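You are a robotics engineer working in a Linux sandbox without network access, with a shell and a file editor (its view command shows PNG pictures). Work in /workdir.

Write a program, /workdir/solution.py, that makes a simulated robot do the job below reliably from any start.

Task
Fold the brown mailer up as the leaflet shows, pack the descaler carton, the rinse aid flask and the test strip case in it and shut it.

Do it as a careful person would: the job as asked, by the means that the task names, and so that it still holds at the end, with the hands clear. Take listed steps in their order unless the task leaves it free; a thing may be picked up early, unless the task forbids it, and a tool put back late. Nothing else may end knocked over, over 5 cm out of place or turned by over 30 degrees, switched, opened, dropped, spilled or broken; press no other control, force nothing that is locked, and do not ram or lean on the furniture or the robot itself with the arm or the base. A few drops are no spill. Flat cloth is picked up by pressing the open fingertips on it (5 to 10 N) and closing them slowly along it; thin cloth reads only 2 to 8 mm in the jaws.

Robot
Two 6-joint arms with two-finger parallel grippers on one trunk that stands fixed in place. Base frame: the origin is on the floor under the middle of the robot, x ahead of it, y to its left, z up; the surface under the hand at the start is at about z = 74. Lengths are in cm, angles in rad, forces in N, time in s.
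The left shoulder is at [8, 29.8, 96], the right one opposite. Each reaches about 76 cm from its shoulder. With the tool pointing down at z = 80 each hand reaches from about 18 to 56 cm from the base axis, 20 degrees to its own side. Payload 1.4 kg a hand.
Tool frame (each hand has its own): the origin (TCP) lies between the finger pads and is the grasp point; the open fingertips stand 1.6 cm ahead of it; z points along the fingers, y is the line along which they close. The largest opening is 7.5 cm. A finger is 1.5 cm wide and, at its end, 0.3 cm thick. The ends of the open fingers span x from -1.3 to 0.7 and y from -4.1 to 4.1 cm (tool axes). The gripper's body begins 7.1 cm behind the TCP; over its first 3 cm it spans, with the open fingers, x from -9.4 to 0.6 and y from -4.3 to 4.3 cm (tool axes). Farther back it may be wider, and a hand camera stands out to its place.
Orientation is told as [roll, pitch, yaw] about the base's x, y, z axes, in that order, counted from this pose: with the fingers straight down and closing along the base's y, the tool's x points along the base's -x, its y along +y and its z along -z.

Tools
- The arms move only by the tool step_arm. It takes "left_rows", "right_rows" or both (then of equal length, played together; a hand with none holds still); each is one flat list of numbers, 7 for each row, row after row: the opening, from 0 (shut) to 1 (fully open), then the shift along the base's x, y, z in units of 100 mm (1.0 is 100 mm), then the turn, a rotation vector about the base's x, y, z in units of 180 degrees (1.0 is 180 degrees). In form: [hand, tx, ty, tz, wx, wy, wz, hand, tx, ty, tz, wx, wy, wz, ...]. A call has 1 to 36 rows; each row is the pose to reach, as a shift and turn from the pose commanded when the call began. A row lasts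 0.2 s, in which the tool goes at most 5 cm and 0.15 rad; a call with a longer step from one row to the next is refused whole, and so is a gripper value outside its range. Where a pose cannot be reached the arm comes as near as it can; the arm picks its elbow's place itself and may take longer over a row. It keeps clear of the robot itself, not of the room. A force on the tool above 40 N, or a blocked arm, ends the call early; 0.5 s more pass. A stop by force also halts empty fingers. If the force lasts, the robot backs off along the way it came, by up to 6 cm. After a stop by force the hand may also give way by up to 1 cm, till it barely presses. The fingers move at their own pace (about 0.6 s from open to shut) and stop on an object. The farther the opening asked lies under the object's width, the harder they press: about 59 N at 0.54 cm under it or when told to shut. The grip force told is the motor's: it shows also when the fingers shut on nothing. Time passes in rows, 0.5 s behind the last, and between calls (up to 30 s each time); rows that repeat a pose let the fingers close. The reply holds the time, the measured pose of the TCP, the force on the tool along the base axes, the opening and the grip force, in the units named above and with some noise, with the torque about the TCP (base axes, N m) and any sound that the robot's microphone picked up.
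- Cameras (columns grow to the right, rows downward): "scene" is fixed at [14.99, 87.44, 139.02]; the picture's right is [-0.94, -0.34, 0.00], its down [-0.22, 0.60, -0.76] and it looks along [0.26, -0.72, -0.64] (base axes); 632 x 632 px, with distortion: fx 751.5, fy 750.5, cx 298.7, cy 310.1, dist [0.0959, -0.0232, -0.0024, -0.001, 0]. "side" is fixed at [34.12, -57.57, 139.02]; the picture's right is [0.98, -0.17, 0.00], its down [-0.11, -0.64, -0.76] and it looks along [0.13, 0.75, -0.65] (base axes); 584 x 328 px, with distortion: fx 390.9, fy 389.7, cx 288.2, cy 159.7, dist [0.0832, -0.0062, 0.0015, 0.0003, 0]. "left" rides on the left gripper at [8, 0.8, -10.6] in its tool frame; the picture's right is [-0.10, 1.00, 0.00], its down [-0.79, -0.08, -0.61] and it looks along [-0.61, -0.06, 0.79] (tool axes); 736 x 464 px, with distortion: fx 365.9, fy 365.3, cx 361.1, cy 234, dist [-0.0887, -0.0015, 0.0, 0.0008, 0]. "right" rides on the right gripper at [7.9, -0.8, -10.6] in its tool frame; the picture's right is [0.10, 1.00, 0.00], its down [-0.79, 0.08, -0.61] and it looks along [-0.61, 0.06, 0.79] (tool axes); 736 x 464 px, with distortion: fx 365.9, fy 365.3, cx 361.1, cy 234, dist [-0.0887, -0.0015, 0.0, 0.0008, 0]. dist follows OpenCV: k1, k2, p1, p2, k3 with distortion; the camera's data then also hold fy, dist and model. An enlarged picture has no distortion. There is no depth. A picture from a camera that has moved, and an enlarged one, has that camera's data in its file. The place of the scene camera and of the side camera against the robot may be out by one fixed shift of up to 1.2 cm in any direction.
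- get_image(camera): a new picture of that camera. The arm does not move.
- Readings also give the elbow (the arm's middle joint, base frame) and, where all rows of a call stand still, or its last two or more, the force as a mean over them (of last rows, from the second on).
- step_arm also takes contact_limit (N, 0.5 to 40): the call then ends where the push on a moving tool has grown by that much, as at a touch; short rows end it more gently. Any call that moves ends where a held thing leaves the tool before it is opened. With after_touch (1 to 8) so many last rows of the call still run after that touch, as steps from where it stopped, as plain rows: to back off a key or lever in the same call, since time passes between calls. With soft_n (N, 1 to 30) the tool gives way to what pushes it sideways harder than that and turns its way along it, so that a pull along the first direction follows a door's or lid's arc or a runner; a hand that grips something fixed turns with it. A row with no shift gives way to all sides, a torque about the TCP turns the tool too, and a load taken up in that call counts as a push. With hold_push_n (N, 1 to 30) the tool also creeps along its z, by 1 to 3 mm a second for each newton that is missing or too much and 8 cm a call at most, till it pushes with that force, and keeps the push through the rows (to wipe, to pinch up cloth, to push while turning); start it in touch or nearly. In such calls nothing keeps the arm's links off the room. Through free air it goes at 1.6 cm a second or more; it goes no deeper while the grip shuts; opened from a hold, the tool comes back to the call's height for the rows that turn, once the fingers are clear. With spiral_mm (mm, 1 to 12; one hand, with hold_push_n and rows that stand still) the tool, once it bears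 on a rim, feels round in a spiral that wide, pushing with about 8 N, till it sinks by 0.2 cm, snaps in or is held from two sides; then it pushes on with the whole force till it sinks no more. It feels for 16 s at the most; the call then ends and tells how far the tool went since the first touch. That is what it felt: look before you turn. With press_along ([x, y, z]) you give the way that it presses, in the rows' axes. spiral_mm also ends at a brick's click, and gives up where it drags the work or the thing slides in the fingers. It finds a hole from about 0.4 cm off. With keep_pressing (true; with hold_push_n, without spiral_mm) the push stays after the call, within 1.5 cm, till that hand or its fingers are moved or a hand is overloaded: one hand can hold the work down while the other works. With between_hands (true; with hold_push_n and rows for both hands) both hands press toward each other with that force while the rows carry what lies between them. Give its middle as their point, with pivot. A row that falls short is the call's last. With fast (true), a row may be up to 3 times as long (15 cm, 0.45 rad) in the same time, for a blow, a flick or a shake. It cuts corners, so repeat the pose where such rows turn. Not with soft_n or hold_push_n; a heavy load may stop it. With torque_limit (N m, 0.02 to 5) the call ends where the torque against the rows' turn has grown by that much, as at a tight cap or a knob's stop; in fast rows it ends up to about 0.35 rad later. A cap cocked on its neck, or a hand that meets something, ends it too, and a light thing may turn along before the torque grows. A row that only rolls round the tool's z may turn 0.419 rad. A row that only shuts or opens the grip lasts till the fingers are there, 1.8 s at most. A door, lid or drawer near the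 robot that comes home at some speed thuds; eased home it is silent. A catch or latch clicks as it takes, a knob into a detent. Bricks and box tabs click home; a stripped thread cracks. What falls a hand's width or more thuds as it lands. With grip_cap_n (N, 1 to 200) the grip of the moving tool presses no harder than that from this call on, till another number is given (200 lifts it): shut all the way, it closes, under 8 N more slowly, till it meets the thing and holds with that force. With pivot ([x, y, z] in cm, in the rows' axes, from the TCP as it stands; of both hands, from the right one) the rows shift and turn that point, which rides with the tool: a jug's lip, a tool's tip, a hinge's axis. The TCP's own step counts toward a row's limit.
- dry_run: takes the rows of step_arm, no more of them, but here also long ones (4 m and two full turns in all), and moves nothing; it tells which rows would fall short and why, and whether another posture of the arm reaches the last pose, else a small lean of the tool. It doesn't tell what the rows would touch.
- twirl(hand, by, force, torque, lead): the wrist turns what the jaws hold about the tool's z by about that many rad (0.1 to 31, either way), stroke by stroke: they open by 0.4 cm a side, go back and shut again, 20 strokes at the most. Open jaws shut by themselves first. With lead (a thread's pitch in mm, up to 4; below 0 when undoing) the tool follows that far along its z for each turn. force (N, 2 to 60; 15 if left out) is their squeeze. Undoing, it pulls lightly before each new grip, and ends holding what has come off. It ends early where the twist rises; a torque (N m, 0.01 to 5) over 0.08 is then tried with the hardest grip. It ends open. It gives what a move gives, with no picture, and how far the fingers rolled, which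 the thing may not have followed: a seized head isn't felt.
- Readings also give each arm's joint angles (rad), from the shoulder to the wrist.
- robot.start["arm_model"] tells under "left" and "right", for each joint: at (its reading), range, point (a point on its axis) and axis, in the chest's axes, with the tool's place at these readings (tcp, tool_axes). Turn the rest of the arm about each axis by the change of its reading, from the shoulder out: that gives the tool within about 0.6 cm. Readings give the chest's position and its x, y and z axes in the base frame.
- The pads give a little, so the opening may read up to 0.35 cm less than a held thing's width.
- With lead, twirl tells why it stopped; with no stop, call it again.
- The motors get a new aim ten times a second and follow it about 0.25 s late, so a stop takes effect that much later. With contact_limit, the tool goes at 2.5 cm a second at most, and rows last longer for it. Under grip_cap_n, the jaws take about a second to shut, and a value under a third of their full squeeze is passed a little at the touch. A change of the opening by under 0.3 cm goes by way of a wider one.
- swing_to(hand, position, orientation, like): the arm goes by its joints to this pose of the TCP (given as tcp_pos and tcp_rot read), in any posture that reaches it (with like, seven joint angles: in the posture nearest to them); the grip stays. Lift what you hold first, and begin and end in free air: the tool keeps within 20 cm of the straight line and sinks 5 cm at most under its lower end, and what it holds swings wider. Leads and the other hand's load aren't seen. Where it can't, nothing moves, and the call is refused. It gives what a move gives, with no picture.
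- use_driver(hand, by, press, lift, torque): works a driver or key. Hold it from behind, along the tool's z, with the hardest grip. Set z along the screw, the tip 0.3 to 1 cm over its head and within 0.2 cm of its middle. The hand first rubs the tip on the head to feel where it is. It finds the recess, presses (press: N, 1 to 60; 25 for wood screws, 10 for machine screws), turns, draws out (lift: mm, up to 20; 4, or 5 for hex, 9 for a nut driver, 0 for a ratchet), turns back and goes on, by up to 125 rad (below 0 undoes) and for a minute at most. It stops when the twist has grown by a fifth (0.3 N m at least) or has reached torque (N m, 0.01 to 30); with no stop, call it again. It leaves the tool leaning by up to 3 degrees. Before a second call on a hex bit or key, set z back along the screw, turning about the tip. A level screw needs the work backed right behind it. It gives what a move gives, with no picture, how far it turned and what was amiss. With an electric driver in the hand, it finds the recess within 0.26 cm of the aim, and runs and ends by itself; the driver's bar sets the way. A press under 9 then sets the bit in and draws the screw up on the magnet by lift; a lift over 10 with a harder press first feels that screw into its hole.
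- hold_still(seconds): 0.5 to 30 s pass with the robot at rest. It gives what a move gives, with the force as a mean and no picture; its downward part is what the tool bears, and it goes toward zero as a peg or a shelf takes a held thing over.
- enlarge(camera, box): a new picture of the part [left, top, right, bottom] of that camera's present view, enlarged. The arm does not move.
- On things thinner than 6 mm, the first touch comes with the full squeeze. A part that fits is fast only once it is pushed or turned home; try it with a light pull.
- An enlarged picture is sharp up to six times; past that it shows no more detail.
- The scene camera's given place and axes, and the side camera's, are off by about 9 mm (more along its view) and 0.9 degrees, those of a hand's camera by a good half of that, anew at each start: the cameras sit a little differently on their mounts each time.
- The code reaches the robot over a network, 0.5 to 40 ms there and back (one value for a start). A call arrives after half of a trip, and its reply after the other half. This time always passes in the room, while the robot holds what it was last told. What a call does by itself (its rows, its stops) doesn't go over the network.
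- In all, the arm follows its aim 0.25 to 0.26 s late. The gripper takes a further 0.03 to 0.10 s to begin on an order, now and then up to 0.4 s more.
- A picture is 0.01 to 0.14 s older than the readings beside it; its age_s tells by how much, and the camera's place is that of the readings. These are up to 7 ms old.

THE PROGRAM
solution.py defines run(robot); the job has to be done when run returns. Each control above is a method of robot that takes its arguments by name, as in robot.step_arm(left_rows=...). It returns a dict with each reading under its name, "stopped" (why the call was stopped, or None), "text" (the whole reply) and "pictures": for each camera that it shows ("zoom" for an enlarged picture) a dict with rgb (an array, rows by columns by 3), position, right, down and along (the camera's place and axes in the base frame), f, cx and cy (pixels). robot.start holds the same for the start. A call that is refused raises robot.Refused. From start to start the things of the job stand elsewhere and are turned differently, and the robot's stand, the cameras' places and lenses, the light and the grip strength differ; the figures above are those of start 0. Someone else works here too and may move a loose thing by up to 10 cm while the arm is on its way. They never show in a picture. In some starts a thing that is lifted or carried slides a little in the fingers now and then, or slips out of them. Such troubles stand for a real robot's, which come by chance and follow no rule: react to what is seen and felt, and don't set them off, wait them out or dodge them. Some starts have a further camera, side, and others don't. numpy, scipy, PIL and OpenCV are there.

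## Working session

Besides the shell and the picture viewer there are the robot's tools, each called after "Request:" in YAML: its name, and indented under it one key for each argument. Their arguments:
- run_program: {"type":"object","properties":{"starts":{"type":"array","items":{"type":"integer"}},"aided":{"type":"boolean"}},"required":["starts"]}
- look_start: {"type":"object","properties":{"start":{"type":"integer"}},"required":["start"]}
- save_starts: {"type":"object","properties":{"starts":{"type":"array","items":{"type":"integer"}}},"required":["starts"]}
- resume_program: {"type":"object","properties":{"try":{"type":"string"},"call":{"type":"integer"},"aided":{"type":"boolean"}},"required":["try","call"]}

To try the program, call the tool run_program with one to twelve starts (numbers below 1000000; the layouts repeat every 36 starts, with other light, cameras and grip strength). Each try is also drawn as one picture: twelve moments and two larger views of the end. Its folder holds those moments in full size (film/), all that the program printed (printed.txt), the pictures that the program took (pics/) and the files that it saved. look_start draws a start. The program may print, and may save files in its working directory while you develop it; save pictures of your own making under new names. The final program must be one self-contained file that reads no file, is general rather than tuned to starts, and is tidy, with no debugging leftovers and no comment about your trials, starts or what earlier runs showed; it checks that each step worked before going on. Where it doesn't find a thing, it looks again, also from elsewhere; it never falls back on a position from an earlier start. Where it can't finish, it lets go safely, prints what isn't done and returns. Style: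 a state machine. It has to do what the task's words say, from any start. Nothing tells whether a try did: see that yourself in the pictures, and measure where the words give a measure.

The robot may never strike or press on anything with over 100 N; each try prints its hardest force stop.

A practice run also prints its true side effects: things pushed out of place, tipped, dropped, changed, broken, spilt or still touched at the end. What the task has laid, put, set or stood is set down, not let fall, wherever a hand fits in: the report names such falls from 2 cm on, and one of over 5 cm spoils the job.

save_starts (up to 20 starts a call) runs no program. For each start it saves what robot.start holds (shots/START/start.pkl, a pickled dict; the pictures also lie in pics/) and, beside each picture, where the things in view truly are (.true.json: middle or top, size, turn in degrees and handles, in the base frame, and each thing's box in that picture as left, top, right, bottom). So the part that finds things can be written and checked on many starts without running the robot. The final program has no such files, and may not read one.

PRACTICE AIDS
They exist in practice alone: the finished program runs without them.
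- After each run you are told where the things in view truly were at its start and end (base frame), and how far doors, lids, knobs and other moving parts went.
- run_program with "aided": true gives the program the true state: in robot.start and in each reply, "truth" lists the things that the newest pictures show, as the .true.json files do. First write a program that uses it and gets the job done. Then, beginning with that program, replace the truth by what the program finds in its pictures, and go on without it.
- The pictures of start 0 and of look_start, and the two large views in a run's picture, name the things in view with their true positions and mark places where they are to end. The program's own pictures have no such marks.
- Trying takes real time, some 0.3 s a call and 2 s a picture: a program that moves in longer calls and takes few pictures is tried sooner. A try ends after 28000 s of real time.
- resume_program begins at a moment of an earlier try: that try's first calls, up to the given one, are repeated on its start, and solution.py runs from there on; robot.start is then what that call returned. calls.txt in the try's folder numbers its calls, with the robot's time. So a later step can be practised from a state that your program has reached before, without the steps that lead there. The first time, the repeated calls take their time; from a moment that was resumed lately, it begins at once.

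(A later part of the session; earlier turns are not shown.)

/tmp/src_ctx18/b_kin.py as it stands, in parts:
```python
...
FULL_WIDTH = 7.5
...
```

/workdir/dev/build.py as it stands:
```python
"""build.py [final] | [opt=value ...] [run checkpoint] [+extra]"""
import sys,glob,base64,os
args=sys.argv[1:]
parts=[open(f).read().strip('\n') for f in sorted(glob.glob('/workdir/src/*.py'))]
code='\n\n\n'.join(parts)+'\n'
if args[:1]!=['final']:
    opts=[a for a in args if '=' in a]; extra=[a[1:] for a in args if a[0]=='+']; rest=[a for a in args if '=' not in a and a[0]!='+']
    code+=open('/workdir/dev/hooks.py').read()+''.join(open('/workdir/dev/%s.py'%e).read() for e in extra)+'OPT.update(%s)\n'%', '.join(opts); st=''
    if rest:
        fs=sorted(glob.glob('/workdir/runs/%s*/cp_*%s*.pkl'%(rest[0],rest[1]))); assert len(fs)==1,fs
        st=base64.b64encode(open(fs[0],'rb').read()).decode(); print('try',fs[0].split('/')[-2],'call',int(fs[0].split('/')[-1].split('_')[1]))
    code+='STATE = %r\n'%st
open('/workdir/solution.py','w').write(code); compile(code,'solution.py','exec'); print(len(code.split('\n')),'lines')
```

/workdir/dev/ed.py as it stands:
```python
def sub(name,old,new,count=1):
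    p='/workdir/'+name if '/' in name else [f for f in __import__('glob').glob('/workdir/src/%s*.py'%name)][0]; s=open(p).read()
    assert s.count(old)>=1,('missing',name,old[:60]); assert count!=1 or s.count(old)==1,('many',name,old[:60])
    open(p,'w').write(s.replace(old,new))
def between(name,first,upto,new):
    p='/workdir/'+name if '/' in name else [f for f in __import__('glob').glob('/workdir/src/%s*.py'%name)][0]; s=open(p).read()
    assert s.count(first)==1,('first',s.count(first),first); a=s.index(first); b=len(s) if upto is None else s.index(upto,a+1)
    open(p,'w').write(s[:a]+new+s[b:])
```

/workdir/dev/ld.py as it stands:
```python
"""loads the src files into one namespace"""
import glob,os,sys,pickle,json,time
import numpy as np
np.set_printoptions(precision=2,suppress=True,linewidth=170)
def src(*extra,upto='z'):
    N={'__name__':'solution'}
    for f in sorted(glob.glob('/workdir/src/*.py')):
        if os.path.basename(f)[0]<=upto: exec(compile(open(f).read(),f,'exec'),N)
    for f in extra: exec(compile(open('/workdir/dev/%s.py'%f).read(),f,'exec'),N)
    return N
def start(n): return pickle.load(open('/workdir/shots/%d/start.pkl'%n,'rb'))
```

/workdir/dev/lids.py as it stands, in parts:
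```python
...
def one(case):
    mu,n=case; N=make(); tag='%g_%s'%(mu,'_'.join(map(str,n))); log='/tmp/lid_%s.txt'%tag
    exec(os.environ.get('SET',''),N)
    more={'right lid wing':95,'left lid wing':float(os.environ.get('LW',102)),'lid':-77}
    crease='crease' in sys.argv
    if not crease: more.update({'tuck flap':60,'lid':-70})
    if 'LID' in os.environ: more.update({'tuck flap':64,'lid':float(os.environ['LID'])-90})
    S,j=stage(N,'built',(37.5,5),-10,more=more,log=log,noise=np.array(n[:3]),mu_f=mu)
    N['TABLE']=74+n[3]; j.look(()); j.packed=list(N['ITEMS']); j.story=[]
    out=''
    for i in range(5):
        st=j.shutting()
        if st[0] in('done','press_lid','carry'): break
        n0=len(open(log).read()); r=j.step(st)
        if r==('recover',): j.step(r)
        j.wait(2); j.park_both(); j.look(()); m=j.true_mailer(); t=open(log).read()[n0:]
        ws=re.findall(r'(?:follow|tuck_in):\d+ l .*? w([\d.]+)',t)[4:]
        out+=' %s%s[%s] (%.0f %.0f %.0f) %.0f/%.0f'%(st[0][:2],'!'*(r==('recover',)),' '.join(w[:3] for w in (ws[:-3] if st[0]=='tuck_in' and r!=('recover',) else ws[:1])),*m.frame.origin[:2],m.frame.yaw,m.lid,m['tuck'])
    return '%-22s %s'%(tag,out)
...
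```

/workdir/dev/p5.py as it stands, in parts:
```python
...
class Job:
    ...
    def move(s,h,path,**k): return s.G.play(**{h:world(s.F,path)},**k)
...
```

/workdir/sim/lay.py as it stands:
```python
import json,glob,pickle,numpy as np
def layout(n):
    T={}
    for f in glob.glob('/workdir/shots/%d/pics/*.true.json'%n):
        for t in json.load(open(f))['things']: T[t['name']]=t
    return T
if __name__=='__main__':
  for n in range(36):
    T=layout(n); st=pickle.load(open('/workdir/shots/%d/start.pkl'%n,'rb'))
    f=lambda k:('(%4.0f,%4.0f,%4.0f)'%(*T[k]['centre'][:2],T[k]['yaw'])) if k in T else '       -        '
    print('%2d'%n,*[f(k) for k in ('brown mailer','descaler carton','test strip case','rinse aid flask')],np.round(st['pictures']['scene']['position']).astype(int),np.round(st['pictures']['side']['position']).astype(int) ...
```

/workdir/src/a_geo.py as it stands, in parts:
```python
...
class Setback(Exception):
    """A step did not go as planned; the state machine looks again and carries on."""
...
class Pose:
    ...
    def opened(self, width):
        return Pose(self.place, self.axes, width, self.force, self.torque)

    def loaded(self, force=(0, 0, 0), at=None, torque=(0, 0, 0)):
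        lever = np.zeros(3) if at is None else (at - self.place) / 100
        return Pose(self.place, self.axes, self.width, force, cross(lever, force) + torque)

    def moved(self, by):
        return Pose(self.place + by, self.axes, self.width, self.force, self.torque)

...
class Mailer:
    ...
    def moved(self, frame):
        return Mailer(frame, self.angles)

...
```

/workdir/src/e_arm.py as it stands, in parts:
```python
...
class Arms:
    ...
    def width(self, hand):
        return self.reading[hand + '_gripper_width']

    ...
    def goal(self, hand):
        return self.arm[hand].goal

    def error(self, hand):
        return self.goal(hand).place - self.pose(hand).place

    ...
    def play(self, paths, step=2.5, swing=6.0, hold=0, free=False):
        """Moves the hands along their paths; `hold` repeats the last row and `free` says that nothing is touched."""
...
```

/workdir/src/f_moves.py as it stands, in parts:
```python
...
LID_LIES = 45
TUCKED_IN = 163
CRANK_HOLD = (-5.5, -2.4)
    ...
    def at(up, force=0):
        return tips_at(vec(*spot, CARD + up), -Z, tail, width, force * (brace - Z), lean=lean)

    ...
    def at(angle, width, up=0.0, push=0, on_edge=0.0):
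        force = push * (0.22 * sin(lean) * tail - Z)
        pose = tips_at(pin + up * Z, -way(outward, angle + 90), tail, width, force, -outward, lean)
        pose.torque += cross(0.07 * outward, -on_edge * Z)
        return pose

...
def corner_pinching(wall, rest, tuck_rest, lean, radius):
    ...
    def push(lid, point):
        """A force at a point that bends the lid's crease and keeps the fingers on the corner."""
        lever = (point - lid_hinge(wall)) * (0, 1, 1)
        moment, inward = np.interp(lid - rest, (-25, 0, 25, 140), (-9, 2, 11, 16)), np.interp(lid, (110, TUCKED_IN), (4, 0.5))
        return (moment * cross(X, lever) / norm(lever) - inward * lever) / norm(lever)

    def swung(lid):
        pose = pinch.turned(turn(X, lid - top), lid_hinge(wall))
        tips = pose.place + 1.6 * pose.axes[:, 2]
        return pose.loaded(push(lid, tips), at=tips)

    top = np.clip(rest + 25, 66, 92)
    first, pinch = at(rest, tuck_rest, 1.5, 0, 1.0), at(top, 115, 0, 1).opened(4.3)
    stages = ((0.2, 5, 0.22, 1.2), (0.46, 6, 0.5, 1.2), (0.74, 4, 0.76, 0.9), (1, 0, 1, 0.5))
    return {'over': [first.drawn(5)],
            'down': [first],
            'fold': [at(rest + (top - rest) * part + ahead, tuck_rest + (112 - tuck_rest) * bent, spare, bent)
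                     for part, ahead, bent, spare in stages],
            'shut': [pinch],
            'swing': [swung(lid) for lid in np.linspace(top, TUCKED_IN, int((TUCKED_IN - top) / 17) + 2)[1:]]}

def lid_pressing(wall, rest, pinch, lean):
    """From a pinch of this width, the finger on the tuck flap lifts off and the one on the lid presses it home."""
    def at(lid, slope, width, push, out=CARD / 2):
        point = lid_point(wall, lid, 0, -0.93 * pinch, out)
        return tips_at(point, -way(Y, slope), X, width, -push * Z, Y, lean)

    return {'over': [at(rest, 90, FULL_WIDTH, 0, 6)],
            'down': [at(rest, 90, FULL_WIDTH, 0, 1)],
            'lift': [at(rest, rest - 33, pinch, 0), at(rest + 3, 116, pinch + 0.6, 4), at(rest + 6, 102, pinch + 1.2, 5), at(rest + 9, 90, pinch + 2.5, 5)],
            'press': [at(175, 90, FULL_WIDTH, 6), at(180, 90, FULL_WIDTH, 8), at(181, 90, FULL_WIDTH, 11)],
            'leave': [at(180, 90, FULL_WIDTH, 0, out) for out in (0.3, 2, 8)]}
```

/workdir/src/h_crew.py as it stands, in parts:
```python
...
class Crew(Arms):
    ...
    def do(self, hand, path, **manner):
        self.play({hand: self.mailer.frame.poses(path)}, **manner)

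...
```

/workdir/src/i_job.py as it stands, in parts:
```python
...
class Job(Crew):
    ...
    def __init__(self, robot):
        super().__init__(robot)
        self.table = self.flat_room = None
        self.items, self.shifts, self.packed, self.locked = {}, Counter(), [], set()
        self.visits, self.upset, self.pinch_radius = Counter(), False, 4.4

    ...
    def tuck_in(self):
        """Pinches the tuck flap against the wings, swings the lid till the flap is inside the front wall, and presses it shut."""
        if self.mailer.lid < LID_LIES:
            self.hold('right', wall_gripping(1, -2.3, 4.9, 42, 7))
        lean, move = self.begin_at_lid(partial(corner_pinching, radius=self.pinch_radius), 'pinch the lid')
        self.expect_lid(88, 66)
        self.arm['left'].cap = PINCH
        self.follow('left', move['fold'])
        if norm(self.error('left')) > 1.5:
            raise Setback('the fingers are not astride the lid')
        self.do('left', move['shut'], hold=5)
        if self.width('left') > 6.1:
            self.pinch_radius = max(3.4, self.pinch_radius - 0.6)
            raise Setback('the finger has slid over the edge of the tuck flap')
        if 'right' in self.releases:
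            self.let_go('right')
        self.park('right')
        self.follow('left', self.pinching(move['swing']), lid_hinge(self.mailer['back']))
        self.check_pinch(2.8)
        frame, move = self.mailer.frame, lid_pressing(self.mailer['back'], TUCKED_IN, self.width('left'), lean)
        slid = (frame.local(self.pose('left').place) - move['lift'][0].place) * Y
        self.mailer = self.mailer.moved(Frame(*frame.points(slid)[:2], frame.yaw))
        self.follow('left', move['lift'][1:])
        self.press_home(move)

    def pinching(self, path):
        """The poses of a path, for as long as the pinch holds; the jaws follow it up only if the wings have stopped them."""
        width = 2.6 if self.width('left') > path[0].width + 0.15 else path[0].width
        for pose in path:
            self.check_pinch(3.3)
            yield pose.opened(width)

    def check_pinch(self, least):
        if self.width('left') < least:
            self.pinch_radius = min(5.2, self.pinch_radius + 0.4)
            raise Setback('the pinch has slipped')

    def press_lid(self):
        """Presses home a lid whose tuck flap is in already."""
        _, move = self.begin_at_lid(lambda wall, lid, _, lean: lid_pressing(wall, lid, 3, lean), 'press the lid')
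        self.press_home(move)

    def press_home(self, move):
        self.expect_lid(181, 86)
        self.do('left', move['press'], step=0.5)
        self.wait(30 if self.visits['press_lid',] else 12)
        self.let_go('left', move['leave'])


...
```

```bash
cd /workdir; cat /tmp/f.sh; for t in 0.5_0_0_0_0 0.8_0_0_0_0; do /tmp/f.sh < /tmp/lid_$t.txt | grep -v "look\|off (" | sed 's/case.*//; s/carton.*//' | head -24; done
```

```text
#!/bin/bash
grep -v "settle\|>reach\|>park${1:+\|$1}" | sed 's/  */ /g; s/\. / /g; s/\.\]/]/g; s/\[ /[/g; s/-0 /0 /g; s/ | $//; s/^ //; s/ carton\[.*//; s/ case\[.*//' | cut -c1-190
3 t 4 park>play:94 l e[0 0 0] F[11 1 7] w7.50 | F85 B90 L-72 K60 lfe90 lbe90 lw102 lo89 lt86 li93 rfe90 rbe90 rw95 ro89 rt86 ri93 mailer[37.5, 5.0, 74.1] y-10 t0
4 t 7 park>play:94 r e[0 0 -0] F[10 1 6] w7.50
4 t 7 STATE tuck_in
6 t 11 begin>descend:445 r e[0 0 -0] F[-10 -9 3] w3.00
7 t 12 hold>shut_on:445 r e[0 -0.1 0 ] F[-9 -8 3] w0.92 | rt84 ri96
7 t 12 hits right_mid1/right_inner_wall 11N; right_mid-1/right_outer_wall 26N
8 t 13 tuck_in>hold:445 r e[0 -0.1 0 ] F[-9 -8 10] w0.92
8 t 13 hits right_mid1/right_inner_wall 11N; right_mid-1/right_outer_wall 26N
9 t 17 hits right_mid1/right_inner_wall 15N; right_mid-1/right_outer_wall 26N
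10 t 19 begin_at_lid>descend:446 l e[0 0 -0] F[8 13 -3] w5.02 | rt86 ri94
10 t 19 hits right_mid1/right_inner_wall 7N; right_mid-1/right_outer_wall 22N
11 t 20 tuck_in>follow:449 l e[0 0 0] F[8 12 -2] w5.48 | L-58 K65
11 t 20 hits right_mid1/right_inner_wall 11N; right_mid-1/right_outer_wall 25N
12 t 21 tuck_in>follow:449 l e[0.2 0.1 -0.1] F[9 12 0] w5.97 | L-42 K77
12 t 21 hits right_mid1/right_inner_wall 15N; right_mid-1/right_outer_wall 23N
13 t 22 tuck_in>follow:449 l e[0.1 0.1 -0.3] F[9 10 2] w6.12 | L-30 K90
13 t 22 hits right_mid1/right_inner_wall 15N; right_mid-1/right_outer_wall 23N
14 t 23 tuck_in>follow:449 l e[0.1 0.3 -0.5] F[10 7 4] w5.68 | L-21 K101
14 t 23 hits right_mid1/right_inner_wall 15N; right_mid-1/right_outer_wall 23N
15 t 25 tuck_in:452 l e[0.1 0.3 -0.4] F[2 2 1] w4.31 | K112
15 t 25 hits right_mid1/right_inner_wall 15N; right_mid-1/right_outer_wall 23N
16 t 27 tuck_in>let_go:457 r e[0 0 0] F[10 8 -2] w3.00
16 t 27 hits right_mid1/right_inner_wall 7N; right_mid-1/right_outer_wall 23N
18 t 31 tuck_in>follow:459 l e[-0.1 0.4 -0.5] F[0 1 -1] w4.32 | L-6
3 t 4 park>play:94 l e[0 0 0] F[11 1 7] w7.50 | F85 B90 L-72 K60 lfe90 lbe90 lw102 lo89 lt86 li93 rfe90 rbe90 rw95 ro89 rt86 ri93 mailer[37.5, 5.0, 74.1] y-10 t0
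4 t 7 park>play:94 r e[0 0 -0] F[10 1 6] w7.50
4 t 7 STATE tuck_in
6 t 11 begin>descend:445 r e[0 0 -0] F[-10 -9 3] w3.00
7 t 12 hold>shut_on:445 r e[0 -0.1 0 ] F[-9 -8 3] w0.92 | rt84 ri96
7 t 12 hits right_mid1/right_inner_wall 15N; right_mid-1/right_outer_wall 24N
8 t 13 tuck_in>hold:445 r e[0 -0.1 0 ] F[-9 -8 10] w0.91
8 t 13 hits right_mid1/right_inner_wall 11N; right_mid-1/right_outer_wall 24N
9 t 17 hits right_mid1/right_inner_wall 15N; right_mid-1/right_outer_wall 24N
10 t 19 begin_at_lid>descend:446 l e[0 0 -0] F[8 13 -2] w5.02
10 t 19 hits right_mid1/right_inner_wall 15N; right_mid-1/right_outer_wall 24N
11 t 20 tuck_in>follow:449 l e[0.1 0 0 ] F[8 12 -1] w5.48 | L-59 K68
11 t 20 hits right_mid1/right_inner_wall 7N; right_mid-1/right_outer_wall 23N
12 t 21 tuck_in>follow:449 l e[0.2 0.1 -0.1] F[8 12 0] w5.97 | L-45 K81
12 t 21 hits right_mid1/right_inner_wall 11N; right_mid-1/right_outer_wall 24N
13 t 22 tuck_in>follow:449 l e[0.1 0.2 -0.3] F[9 10 1] w6.12 | L-33 K94
13 t 22 hits right_mid1/right_inner_wall 15N; right_mid-1/right_outer_wall 24N
14 t 23 tuck_in>follow:449 l e[0.1 0.2 -0.3] F[10 7 3] w5.68 | L-25 K106
14 t 23 hits right_mid1/right_inner_wall 7N; right_mid-1/right_outer_wall 22N
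15 t 25 tuck_in:452 l e[0.1 0.1 -0.1] F[2 2 -0] w4.50 | K116
15 t 25 hits right_mid1/right_inner_wall 15N; right_mid-1/right_outer_wall 23N
16 t 27 tuck_in>let_go:457 r e[0 0 0] F[10 8 -2] w3.00 | rt86 ri93
16 t 27 hits right_mid1/right_inner_wall 15N; right_mid-1/right_outer_wall 23N
18 t 31 tuck_in>follow:459 l e[-0.1 0.1 -0.2] F[0 2 -1] w4.36 | L-10
```

```bash
cd /workdir; sim/run - <<'E'
from ed import *
sub('f',"at(top, 115, 0, 1).opened(4.3)","at(top, 115, 0, 1).opened(3.8)")
sub('f',"""        return pose.loaded(push(lid, tips), at=tips)
""","""        return pose.loaded(push(lid, tips), at=tips).opened(2.6)
""")
between('i',"        if self.width('left') > 6.1:","        if 'right' in self.releases:","        self.check_pinch(4.2)\n")
between('i',"    def pinching(self, path):","    def press_lid",'''    def pinching(self, path):
        """The poses of a path, for as long as the pinch holds."""
        for pose in path:
            self.check_pinch(3.3)
            yield pose

    def check_pinch(self, least):
        """If the pinch is too deep or too shallow, the next one is made to allow for it."""
        if not least < self.width('left') < 6.1:
            self.pinch_radius = np.clip(self.pinch_radius + (0.5 if self.width('left') < 6 else -0.6), 3.5, 5.5)
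            raise Setback('the pinch on the lid does not hold')

''')
sub('i',"Counter(), False, 4.4","Counter(), False, 4.55")
sub('dev/lids.py',"j.story=[]\n","j.story=[]; j.pinch_radius=float(os.environ.get('R',4.55))\n")
E
R=5.1 MU="(0.65,0.8)" timeout 550 sim/run dev/lids.py | grep -v ^tuck_in
```

```text
0.65_0_0_0_0            tu[5.0 4.9 4.7 4.7 4.6 4.6 4.2] (36 2 -8) 168/98
0.65_0.3_0.4_2_0.3      tu![4.0] (38 5 -8) 44/62 tu[4.9 4.7 4.6 4.5 4.5 4.2 3.9] (38 5 -5) 168/98
0.65_-0.3_-0.4_-2_0.3   tu[4.3 4.1 4.1 3.9 3.8 3.8 3.5] (37 6 -11) 169/97
0.65_0.3_0.4_-2_-0.3    tu[4.9 4.8 4.7 4.6 4.6 4.5 4.1] (36 2 -10) 164/98
0.65_0_-0.4_2_-0.3      tu[5.0 4.8 4.7 4.6 4.5 4.5 4.2] (37 1 -5) 166/98
0.8_0_0_0_0             tu[5.2 5.1 5.0 4.9 4.9 4.9 4.7] (36 1 -9) 164/99
0.8_0.3_0.4_2_0.3       tu[4.5 4.4 4.3 4.3 4.2 4.2 4.0] (37 4 -4) 169/97
0.8_-0.3_-0.4_-2_0.3    tu[4.7 4.5 4.5 4.4 4.3 4.2 4.2] (36 4 -9) 169/97
0.8_0.3_0.4_-2_-0.3     tu[5.1 5.0 4.9 4.8 4.8 4.7 4.5] (36 1 -11) 90/67 tu[5.4 5.3 5.3 5.2 5.1 4.8] (34 -3 -10) 163/99
0.8_0_-0.4_2_-0.3       tu[5.2 5.0 4.9 4.8 4.8 4.7 4.4] (37 1 -6) 167/98
```

```bash
cd /workdir; for t in 0.8_0_0_0_0; do /tmp/f.sh < /tmp/lid_$t.txt | grep -v "look\|off (\|hits right" | sed 's/case.*//; s/carton.*//' | sed -n 10,44p; done
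```

```text
13 t 23 tuck_in>follow:449 l e[0.1 0.1 -0.2] F[9 9 1] w6.92 | L-33 K95
14 t 24 tuck_in>follow:449 l e[0.1 0.2 -0.2] F[10 7 2] w6.46 | L-25 K109
15 t 25 tuck_in:452 l e[0.1 0.1 -0.1] F[2 2 -1] w5.27 | K116
16 t 28 tuck_in>let_go:455 r e[0 0 0] F[10 8 -2] w3.00 | rt86 ri93
18 t 31 tuck_in>follow:457 l e[0 0.1 -0.2] F[0 2 -1] w5.13 | L-9
19 t 32 tuck_in>follow:457 l e[0 0 -0.3] F[-10 3 2] w5.01 | L6
20 t 33 tuck_in>follow:457 l e[-0.1 0 -0.2] F[-12 5 4] w4.97 | L22
21 t 34 tuck_in>follow:457 l e[-0.1 0 -0.2] F[-11 8 3] w4.94 | L38
22 t 36 tuck_in>follow:457 l e[-0.1 0 -0.3] F[-11 11 3] w4.90 | L55
23 t 37 tuck_in>follow:457 l e[-0.1 0 -0.7] F[-13 17 5] w4.77 | L70
24 t 38 tuck_in>follow:462 l e[-0.1 -0.5 -0.3] F[10 -13 6] w5.39 | L71 K102
25 t 39 tuck_in>follow:462 l e[0 -0.9 -0.1] F[10 -9 7] w5.96 | F83 L75 K98
26 t 40 tuck_in>follow:462 l e[0.1 -1.2 0.3] F[10 -6 6] w7.27 | L79 K96 mailer[37.3, 4.5, 74.1] y-10 t0
27 t 41 tuck_in>press_home:463 l e[0.3 0 0.2] F[0 1 18] w7.50 | L92 K88 mailer[36.9, 3.4, 74.1] y-10 t0
28 t 53 wait 12 | mailer[36.1, 0.8, 74.1] y-9 t0
29 t 55 press_home>let_go:463 l e[0.1 0.5 -0.1] F[-1 0 -6] w7.50 | L74 K98
30 t 57 wait 2
31 t 61 park>play:94 l e[0 0 -0] F[11 -2 5] w7.50
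```

```bash
cd /workdir; for s in 074_start1 074_start2 074_start8 075_start10; do echo $s; dev/lg $s 560 9999 | grep "press_home\|wait\|look insp\|off (\|tuck_in:" | sed 's/lfe.*rw/rw/; s/ ro[89].*cpu.*//; s/case.*//' | tail -7; done
```

```text
074_start1
576 t 882 tuck_in:406 l e[0.1 0 0.2] F[0 0 1] w5.12 | K115
585 t 898 tuck_in:415 l e[0.2 -0.8 0.3] F[2 -1 1] w6.49 | K100 lt81
586 t 900 tuck_in>press_home:416 l e[0.2 -0.7 0.4] F[0 -1 14] w7.50 | L93 K86
587 t 910 wait 10
588 t 913 press_home>let_go:416 l e[-0.4 -0.2 0.1] F[-1 1 -2] w7.49
592 t 916 look inspect:38 (38.3 5.6 -9) F88 B89 L94 K81 rw94
592 t 916 off (0.14 -0.02 -1.7) F3 K-5 lfe-6 lbe-6 lt-6 rfe-4 rt-7
074_start2
724 t1041 off (0.48 0.18 2.6) lt-9 li3 rfe-5 rbe-6 rt-5
728 t1044 off (1.00 -0.09 2.4) lt-9 li3 rfe-5 rbe-6 rt-5
733 t1050 press_lid>press_home:427 l e[0.4 0 0.1] F[1 -1 17] w7.48 | L94 K85
734 t1061 wait 10
735 t1063 press_home>let_go:427 l e[-0.2 -0.1 -0.3] F[-1 1 -2] w7.49
739 t1066 look inspect:38 (37.6 5.7 -13) F83 B89 L94 K80 rw96
739 t1066 off (0.55 0.07 2.5) K-5 lt-9 li3 rfe-5 rbe-6 rt-5
074_start8
633 t 942 tuck_in:406 l e[0.2 -0.1 0.2] F[0 1 0] w5.31 | K115
642 t 958 tuck_in:415 l e[0.2 -1 0.8] F[3 -2 2] w5.80 | L78 K97 mailer[38.2, 4.9, 74.1] y-9 t0 
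643 t 960 tuck_in>press_home:416 l e[0.2 -1.2 0.3] F[-1 2 13] w7.50 | L94 K85
644 t 971 wait 10
645 t 973 press_home>let_go:416 l e[0 0 -0.2] F[1 1 -1] w7.50
649 t 976 look inspect:38 (38.1 5.1 -10) F89 B89 L95 K80 rw95
649 t 976 off (-0.20 0.14 -1.3) F3 K-5 lfe-5 lbe-4 lt-7 rfe-3 rbe-6 ro-2
075_start10
579 t1048 off (0.14 0.32 1.4) rw2 rt-3 ri3
581 t1051 off (0.31 0.26 1.2) K-2 rw2 rt-3 ri3
585 t1056 press_lid>press_home:461 l e[0.1 0 0.2] F[1 -1 13] w7.46 | L91 K88
586 t1067 wait 10
587 t1069 press_home>let_go:461 l e[-0.4 0.2 0.3] F[-1 0 -2] w7.46 | L80 K96
590 t1073 look inspect:56 (37.0 4.3 -10) F82 B92 L91 K85 rw97
590 t1073 off (0.03 0.31 1.4) L11 K-11 rw2 rt-3 ri3 BAD
```

```bash
cd /workdir; sim/run - <<'E'
from ed import *
sub('f',"TUCKED_IN = 163","TUCKED_IN = 160")
sub('f',"[at(rest, rest - 33, pinch, 0), at(rest + 3, 116, pinch + 0.6, 4), at(rest + 6, 102, pinch + 1.2, 5), at(rest + 9, 90, pinch + 2.5, 5)],",
"[at(rest, rest - 33, pinch, 0), at(rest + 1, 114, pinch + 0.35, 4), at(rest + 2, 100, pinch + 0.35, 5),\n                     at(rest + 5, 90, pinch + 1, 5)],")
sub('f',"[at(175, 90, FULL_WIDTH, 6), at(180,","[at(rest + 8, 90, FULL_WIDTH, 5), at(175, 90, FULL_WIDTH, 6), at(180,")
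sub('f',"at(rest + 8, 90, FULL_WIDTH, 5), at(175,","at(min(175, rest + 8), 90, FULL_WIDTH, 5), at(175,")
sub('i',"""        self.do('left', move['press'], step=0.5)
""","""        self.arm['left'].bias = np.zeros(6)
        self.do('left', move['press'], step=0.5)
        self.play({'left': [self.goal('left').moved(-self.error('left') * (1, 1, 0))]})
""")
E
R=5.1 MU="(0.8,)" timeout 550 sim/run dev/lids.py | grep -v ^tuck_in; /tmp/f.sh < /tmp/lid_0.8_0_0_0_0.txt | grep -v "look\|off (\|hits right" | sed 's/case.*//; s/carton.*//' | sed -n 19,28p; python3 dev/build.py state="('tuck_in',)" 075_start3 raise_lid
```

```text
0.8_0_0_0_0             tu[5.2 5.1 5.0 4.9 4.9 4.9 4.8] (36 4 -8) 169/97
0.8_0.3_0.4_2_0.3       tu[4.5 4.4 4.4 4.3 4.3 4.2 4.1] (37 4 -5) 169/97
0.8_-0.3_-0.4_-2_0.3    tu[4.7 4.5 4.5 4.4 4.3 4.2 4.2] (36 5 -10) 169/97
0.8_0.3_0.4_-2_-0.3     tu[5.1 5.0 4.9 4.8 4.8 4.7 4.5] (36 4 -10) 169/97
0.8_0_-0.4_2_-0.3       tu[5.2 5.1 4.9 4.9 4.8 4.8 4.7] (37 4 -5) 169/97
23 t 37 tuck_in>follow:457 l e[-0.1 0 -0.4] F[-12 16 4] w4.89 | L68
24 t 38 tuck_in>follow:462 l e[-0.1 -0.2 -0.2] F[10 -13 6] w5.25 | K101
25 t 39 tuck_in>follow:462 l e[-0.1 -0.1 0 ] F[10 -10 6] w5.24 | L71
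26 t 40 tuck_in>follow:462 l e[-0.1 -0.2 0.1] F[10 -8 5] w5.89 | L75 K99
27 t 42 tuck_in>press_home:463 l e[0 -0.2 0.3] F[2 -1 15] w7.50 | L92 K88 mailer[37.3, 4.8, 74.1] y-10 t0
28 t 42 tuck_in>press_home:463 l e[0.1 0.1 0.3] F[9 -9 13] w7.50
29 t 54 wait 12 | mailer[36.5, 3.8, 74.1] y-8 t0
30 t 57 press_home>let_go:463 l e[0.1 0.4 -0.1] F[-1 0 -6] w7.50 | L79 K97
31 t 59 wait 2
32 t 62 park>play:94 l e[0 0 -0] F[11 -2 5] w7.50
try 075_start3 call 491
2702 lines
```

```bash
cd /workdir; (nohup sim/run dev/ideal.py $(seq 0 35) > /tmp/ideal_all.txt 2>&1 &) ; echo started
```

```text
started
```

Request:
resume_program:
  try: "075_start3"
  call: 491
  aided: true

```text
start 3: the program ran to its end; ended at 933 s after 42 calls; force stops 0; side effects: none; picture: runs/076_start3/film.png
truly, at the start (base frame, cm): brown mailer middle [36.5, 4.5, 74.1], turned -19.0 degrees; descaler carton middle [37.1, -23.5, 74.9], turned 20.0 degrees; brown mailer inside top [36.6, 4.9, 74.3], turned -19.0 degrees; rinse aid flask middle [23.1, 27.3, 75.0], turned 118.0 degrees; test strip case middle [50.5, -18.8, 74.8], turned 56.0 degrees; brown mailer left back ear middle [28.0, 16.5, 74.1], turned to 0.0 degrees (shut 90.0, open 0.0); brown mailer front wall middle [33.7, -3.9, 74.1], turned to 0.0 degrees (shut 90.0, open 0.0); brown mailer left outer wall middle [23.9, 8.7, 74.1], turned to -0.0 degrees (shut 90.0, open 0.0); brown mailer back wall middle [39.3, 12.9, 74.1], turned to -0.0 degrees (shut 90.0, open 0.0); brown mailer left wall top middle [20.3, 9.9, 74.1], turned to -0.0 degrees (shut 90.0, open 0.0); brown mailer left lid wing middle [31.4, 24.7, 74.1], turned to 0.0 degrees (shut 90.0, open 0.0); brown mailer right front ear middle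 [45.0, -7.5, 74.1], turned to -0.0 degrees (shut 90.0, open 0.0); brown mailer left front ear middle [22.5, 0.0, 74.1], turned to -0.0 degrees (shut 90.0, open 0.0); brown mailer lid middle [42.1, 21.2, 74.1], turned to -0.0 degrees (shut 90.0, open 0.0); brown mailer left inner wall middle [16.8, 11.1, 74.1], turned to -0.0 degrees (shut 90.0, open 0.0); brown mailer right back ear middle [50.6, 9.0, 74.1], turned to 0.0 degrees (shut 90.0, open 0.0)
truly, at the end (base frame, cm): brown mailer middle [38.7, 4.9, 74.1], turned -12.0 degrees; descaler carton middle [38.9, 5.5, 76.8], turned 168.0 degrees; brown mailer inside top [38.8, 5.3, 74.3], turned -12.0 degrees; rinse aid flask middle [38.2, 5.8, 78.7], turned 167.0 degrees; test strip case middle [39.1, 5.2, 75.1], turned 169.0 degrees; brown mailer left wall top middle [29.4, 6.8, 81.1], turned to 81.9 degrees (shut 90.0, open 0.0); brown mailer left back ear middle [30.0, 9.8, 77.5], turned to 89.5 degrees (shut 90.0, open 0.0); brown mailer left lid wing middle [30.7, 7.0, 78.3], turned to 101.7 degrees (shut 90.0, open 0.0); brown mailer back wall middle [39.8, 10.3, 77.6], turned to 89.1 degrees (shut 90.0, open 0.0); brown mailer lid middle [38.7, 5.2, 80.8], turned to 93.4 degrees (shut 90.0, open 0.0); brown mailer left inner wall middle [29.7, 6.8, 77.8], turned to 97.4 degrees (shut 90.0, open 0.0); brown mailer left outer wall middle [29.0, 6.9, 77.6], turned to 89.6 degrees (shut 90.0, open 0.0); brown mailer left front ear middle [28.7, 3.5, 77.7], turned to 89.4 degrees (shut 90.0, open 0.0); brown mailer right wall top middle [48.0, 3.0, 81.1], turned to 83.5 degrees (shut 90.0, open 0.0); brown mailer front wall middle [37.5, -0.8, 77.5], turned to 83.0 degrees (shut 90.0, open 0.0); brown mailer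 tuck flap middle [37.7, 0.0, 77.5], turned to 85.9 degrees (shut 90.0, open 0.0)
truly, parts that move: brown mailer left back ear turns from 90 (shut) to 0 (open) degrees: 0 at the start, -26.8 to 149.4 on the way, 89.5 at the end; brown mailer front wall turns from 90 (shut) to 0 (open) degrees: 0 at the start, 0 to 143.1 on the way, 83 at the end; brown mailer left outer wall turns from 90 (shut) to 0 (open) degrees: -0 at the start, -4.3 to 90.4 on the way, 89.6 at the end; brown mailer back wall turns from 90 (shut) to 0 (open) degrees: -0 at the start, -0.2 to 146.2 on the way, 89.1 at the end; brown mailer left wall top turns from 90 (shut) to 0 (open) degrees: -0 at the start, -0.7 to 99.6 on the way, 81.9 at the end; brown mailer left lid wing turns from 90 (shut) to 0 (open) degrees: 0 at the start, 0 to 172 on the way, 101.7 at the end; brown mailer right front ear turns from 90 (shut) to 0 (open) degrees: -0 at the start, -18.1 to 154.9 on the way, 89.5 at the end; brown mailer left front ear turns from 90 (shut) to 0 (open) degrees: -0 at the start, -18.1 to 155.1 on the way, 89.4 at the end
The mailer is packed and shut.
tuck_@866 end t933
```

```bash
cd /workdir; dev/lg 076_start3 | sed 's/lfe.*rw/rw/; s/ ro[89].*cpu.*//; s/case.*//' | tail -28; cat /tmp/ideal_all.txt
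```

```text
501 t 876 hold>shut_on:436 r e[-0.1 0 -0.1] F[0 -2 1] w0.85
502 t 877 tuck_in>hold:436 r e[0 0.1 0.1] F[1 0 7] w0.85
506 t 882 look begin_at_lid>approach:437 (38.1 5.2 -9) F85 B88 L-69 K63 rw96
506 t 882 off (-0.16 -0.08 1.7) lfe-4 lbe-5 rfe-3 rbe-3 rt-8
507 t 883 begin_at_lid>descend:437 l e[0.2 0.2 0.2] F[2 2 -2] w5.36
510 t 887 tuck_in>follow:440 l e[0.1 -0.2 -0.2] F[2 3 -2] w5.75 | L-58 K76
511 t 888 tuck_in>follow:440 l e[0.1 0 0.2] F[1 3 0] w6.14 | L-46 K93
512 t 890 tuck_in>follow:440 l e[-0.1 0 0.2] F[2 2 -1] w6.26 | L-36 K106
513 t 892 tuck_in>follow:440 l e[0 -0.1 0.1] F[3 2 2] w5.97 | L-28 K114
514 t 893 tuck_in:443 l e[0 0 0.1] F[0 1 1] w5.56
515 t 896 tuck_in>let_go:446 r e[0 0.1 0.8] F[3 3 1] w2.96
517 t 900 tuck_in>follow:448 l e[0.1 0.3 0 ] F[0 0 0] w5.44 | L-11 mailer[38.3, 4.4, 74.1] y-12 t0 
518 t 902 tuck_in>follow:448 l e[0.1 0.2 -0.1] F[-2 0 1] w5.25 | L5
519 t 903 tuck_in>follow:448 l e[0.1 0.2 0 ] F[-2 1 2] w4.98 | L25
520 t 904 tuck_in>follow:448 l e[0.2 0.2 0 ] F[-3 1 2] w4.91 | L41
521 t 906 tuck_in>follow:448 l e[0.2 0.1 0.1] F[-3 2 1] w4.78 | L58
522 t 908 tuck_in>follow:448 l e[0.2 0.1 -0.1] F[-3 4 2] w4.53 | L75 mailer[38.6, 4.6, 74.1] y-12 t0 
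523 t 910 tuck_in>follow:453 l e[0 -0.1 0.2] F[2 -1 2] w4.80 | F83 L78 K97 mailer[38.7, 5.0, 74.1] y-12 t0 
524 t 911 tuck_in>follow:453 l e[0 -0.1 0.2] F[2 -3 2] w4.93
525 t 912 tuck_in>follow:453 l e[0.2 -0.4 0.2] F[3 -1 2] w5.53 | L79 K95
526 t 914 tuck_in>press_home:454 l e[0.4 -0.9 0.3] F[0 1 15] w7.52 | L93 K86
527 t 915 tuck_in>press_home:454 l e[-0.1 -0.2 0.2] F[1 -2 12] w7.52
528 t 928 wait 12
529 t 930 press_home>let_go:454 l e[-0.4 -0.2 0.1] F[0 0 -1] w7.52
529 t 930 STATE inspect
533 t 933 look inspect:64 (38.4 5.3 -11) F84 B90 L93 K81 rw96
533 t 933 off (0.01 -0.07 1.3) K-5 lfe-5 lbe-6 rfe-3 rbe-3 rt-9
533 t 933 END tuck_@866
0 surve shift.dc shift.tsc shift.tsc F carry carry RW LW crank carry SIDES PACK LID t811 cpu9 | OK; 
1 surve shift.dc LW carry RW crank carry F SIDES PACK LID t801 cpu11 | OK; 
2 surve shift.tsc shift.dc shift.raf F carry RW LW crank carry SIDES PACK LID t822 cpu10 | OK; 
3 surve shift.raf shift.dc shift.tsc F carry RW LW crank carry SIDES PACK LID t823 cpu13 | OK; 
4 surve shift.raf F carry RW LW crank SIDES pack.tsc pack.dc pack.dc shift.dc pack.dc pack.raf LID t778 cpu11 | OK; 
5 surve F carry RW LW crank SIDES pack.tsc pack.dc pack.tsc shift.tsc drag.tsc pack.tsc pack.raf pack.raf shift.raf pack.raf LID t776 cpu10 | OK; 
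6 surve shift.dc shift.tsc F carry RW LW crank carry SIDES PACK LID t820 cpu8 | OK; 
7 surve shift.dc shift.tsc F carry RW LW crank carry SIDES PACK LID t787 cpu11 | OK; 
8 surve shift.tsc shift.raf F carry RW LW crank carry SIDES pack.tsc pack.dc pack.dc shift.dc pack.dc pack.raf LID t838 cpu12 | OK; 
9 surve shift.dc shift.raf shift.tsc F carry RW LW crank SIDES PACK LID t800 cpu10 | OK; 
10 surve shift.dc shift.tsc shift.raf LW carry RW crank carry F SIDES PACK LID t841 cpu11 | OK; 
11 surve shift.raf shift.dc shift.tsc F carry carry RW LW crank SIDES PACK LID t826 cpu7 | OK; 
12 surve shift.raf shift.dc F carry RW LW crank SIDES PACK LID t776 cpu9 | OK; 
13 surve shift.dc shift.tsc shift.raf RW carry LW crank carry F SIDES PACK LID t825 cpu20 | OK; 
14 surve shift.raf RW carry carry ! carry ! carry ! carry ! carry ! carry ! carry ! carry ! carry ! carry ! carry ! t117 cpu17 | carry: no hand can move the mailer; carry: no hand can move the mailer; carry: no hand can move the mailer; carry: no hand can move the mailer; carry: no hand can move the mailer; carry: no hand can move the mailer; carry: no hand can move the mailer; carry: no hand can move the mailer; carry: no hand can move the mailer; carry: no hand can move the mailer; carry: no hand can move the mailer; Not 
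15 surve shift.dc shift.tsc F carry RW LW crank SIDES PACK LID t785 cpu11 | OK; 
16 surve shift.tsc shift.dc F carry RW LW crank carry SIDES PACK LID t796 cpu20 | OK; 
17 surve shift.raf shift.dc shift.tsc RW carry carry ! carry ! carry ! carry ! carry ! carry ! carry ! carry ! carry ! carry ! carry ! t164 cpu12 | carry: no hand can move the mailer; carry: no hand can move the mailer; carry: no hand can move the mailer; carry: no hand can move the mailer; carry: no hand can move the mailer; carry: no hand can move the mailer; carry: no hand can move the mailer; carry: no hand can move the mailer; carry: no hand can move the mailer; carry: no hand can move the mailer; carry: no hand can move the mailer; Not 
18 surve shift.raf F carry RW LW crank SIDES pack.tsc pack.dc pack.tsc shift.tsc pack.dc shift.dc PACK LID t796 cpu11 | OK; 
19 surve shift.tsc F carry RW LW crank SIDES PACK LID t766 cpu10 | OK; 
20 surve F carry RW LW crank SIDES pack.tsc pack.dc pack.tsc shift.tsc drag.tsc pack.tsc pack.raf LID t752 cpu10 | OK; 
21 surve shift.tsc RW LW crank carry F SIDES PACK LID t763 cpu8 | OK; 
22 surve shift.raf shift.tsc RW carry LW crank carry F SIDES PACK LID t805 cpu12 | OK; 
23 surve shift.tsc shift.raf shift.dc F carry RW LW crank SIDES PACK LID t808 cpu13 | OK; 
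24 surve shift.raf F carry carry RW LW crank carry SIDES pack.tsc pack.dc pack.dc shift.dc pack.dc pack.raf LID t833 cpu12 | OK; 
25 surve shift.dc shift.tsc RW LW crank carry F SIDES PACK LID t781 cpu10 | OK; 
26 surve shift.dc F carry RW LW crank carry SIDES PACK LID t780 cpu21 | OK; 
27 surve shift.dc shift.tsc F carry RW LW crank SIDES PACK LID t787 cpu12 | OK; 
28 surve shift.tsc F carry RW LW crank SIDES pack.tsc pack.dc ! find.dc pack.raf LID t764 cpu12 | pack descaler carton: the left hand finds no way; OK; 
29 surve shift.dc shift.tsc RW carry carry LW crank F SIDES PACK LID t817 cpu20 | OK; 
30 surve shift.dc shift.tsc LW carry RW crank carry F SIDES pack.tsc pack.dc pack.tsc shift.tsc pack.tsc pack.raf LID t835 cpu13 | OK; 
31 surve shift.dc shift.raf F carry RW LW crank carry SIDES PACK LID t816 cpu14 | OK; 
32 surve shift.dc shift.tsc RW carry LW crank carry F SIDES PACK LID t820 cpu13 | OK; 
33 surve shift.dc shift.raf F carry RW LW crank carry SIDES PACK LID t819 cpu14 | OK; 
34 surve shift.dc shift.tsc F carry RW LW crank SIDES PACK LID t784 cpu11 | OK; 
35 surve shift.dc shift.tsc LW carry RW crank carry F SIDES PACK LID t799 cpu12 | OK; 
```

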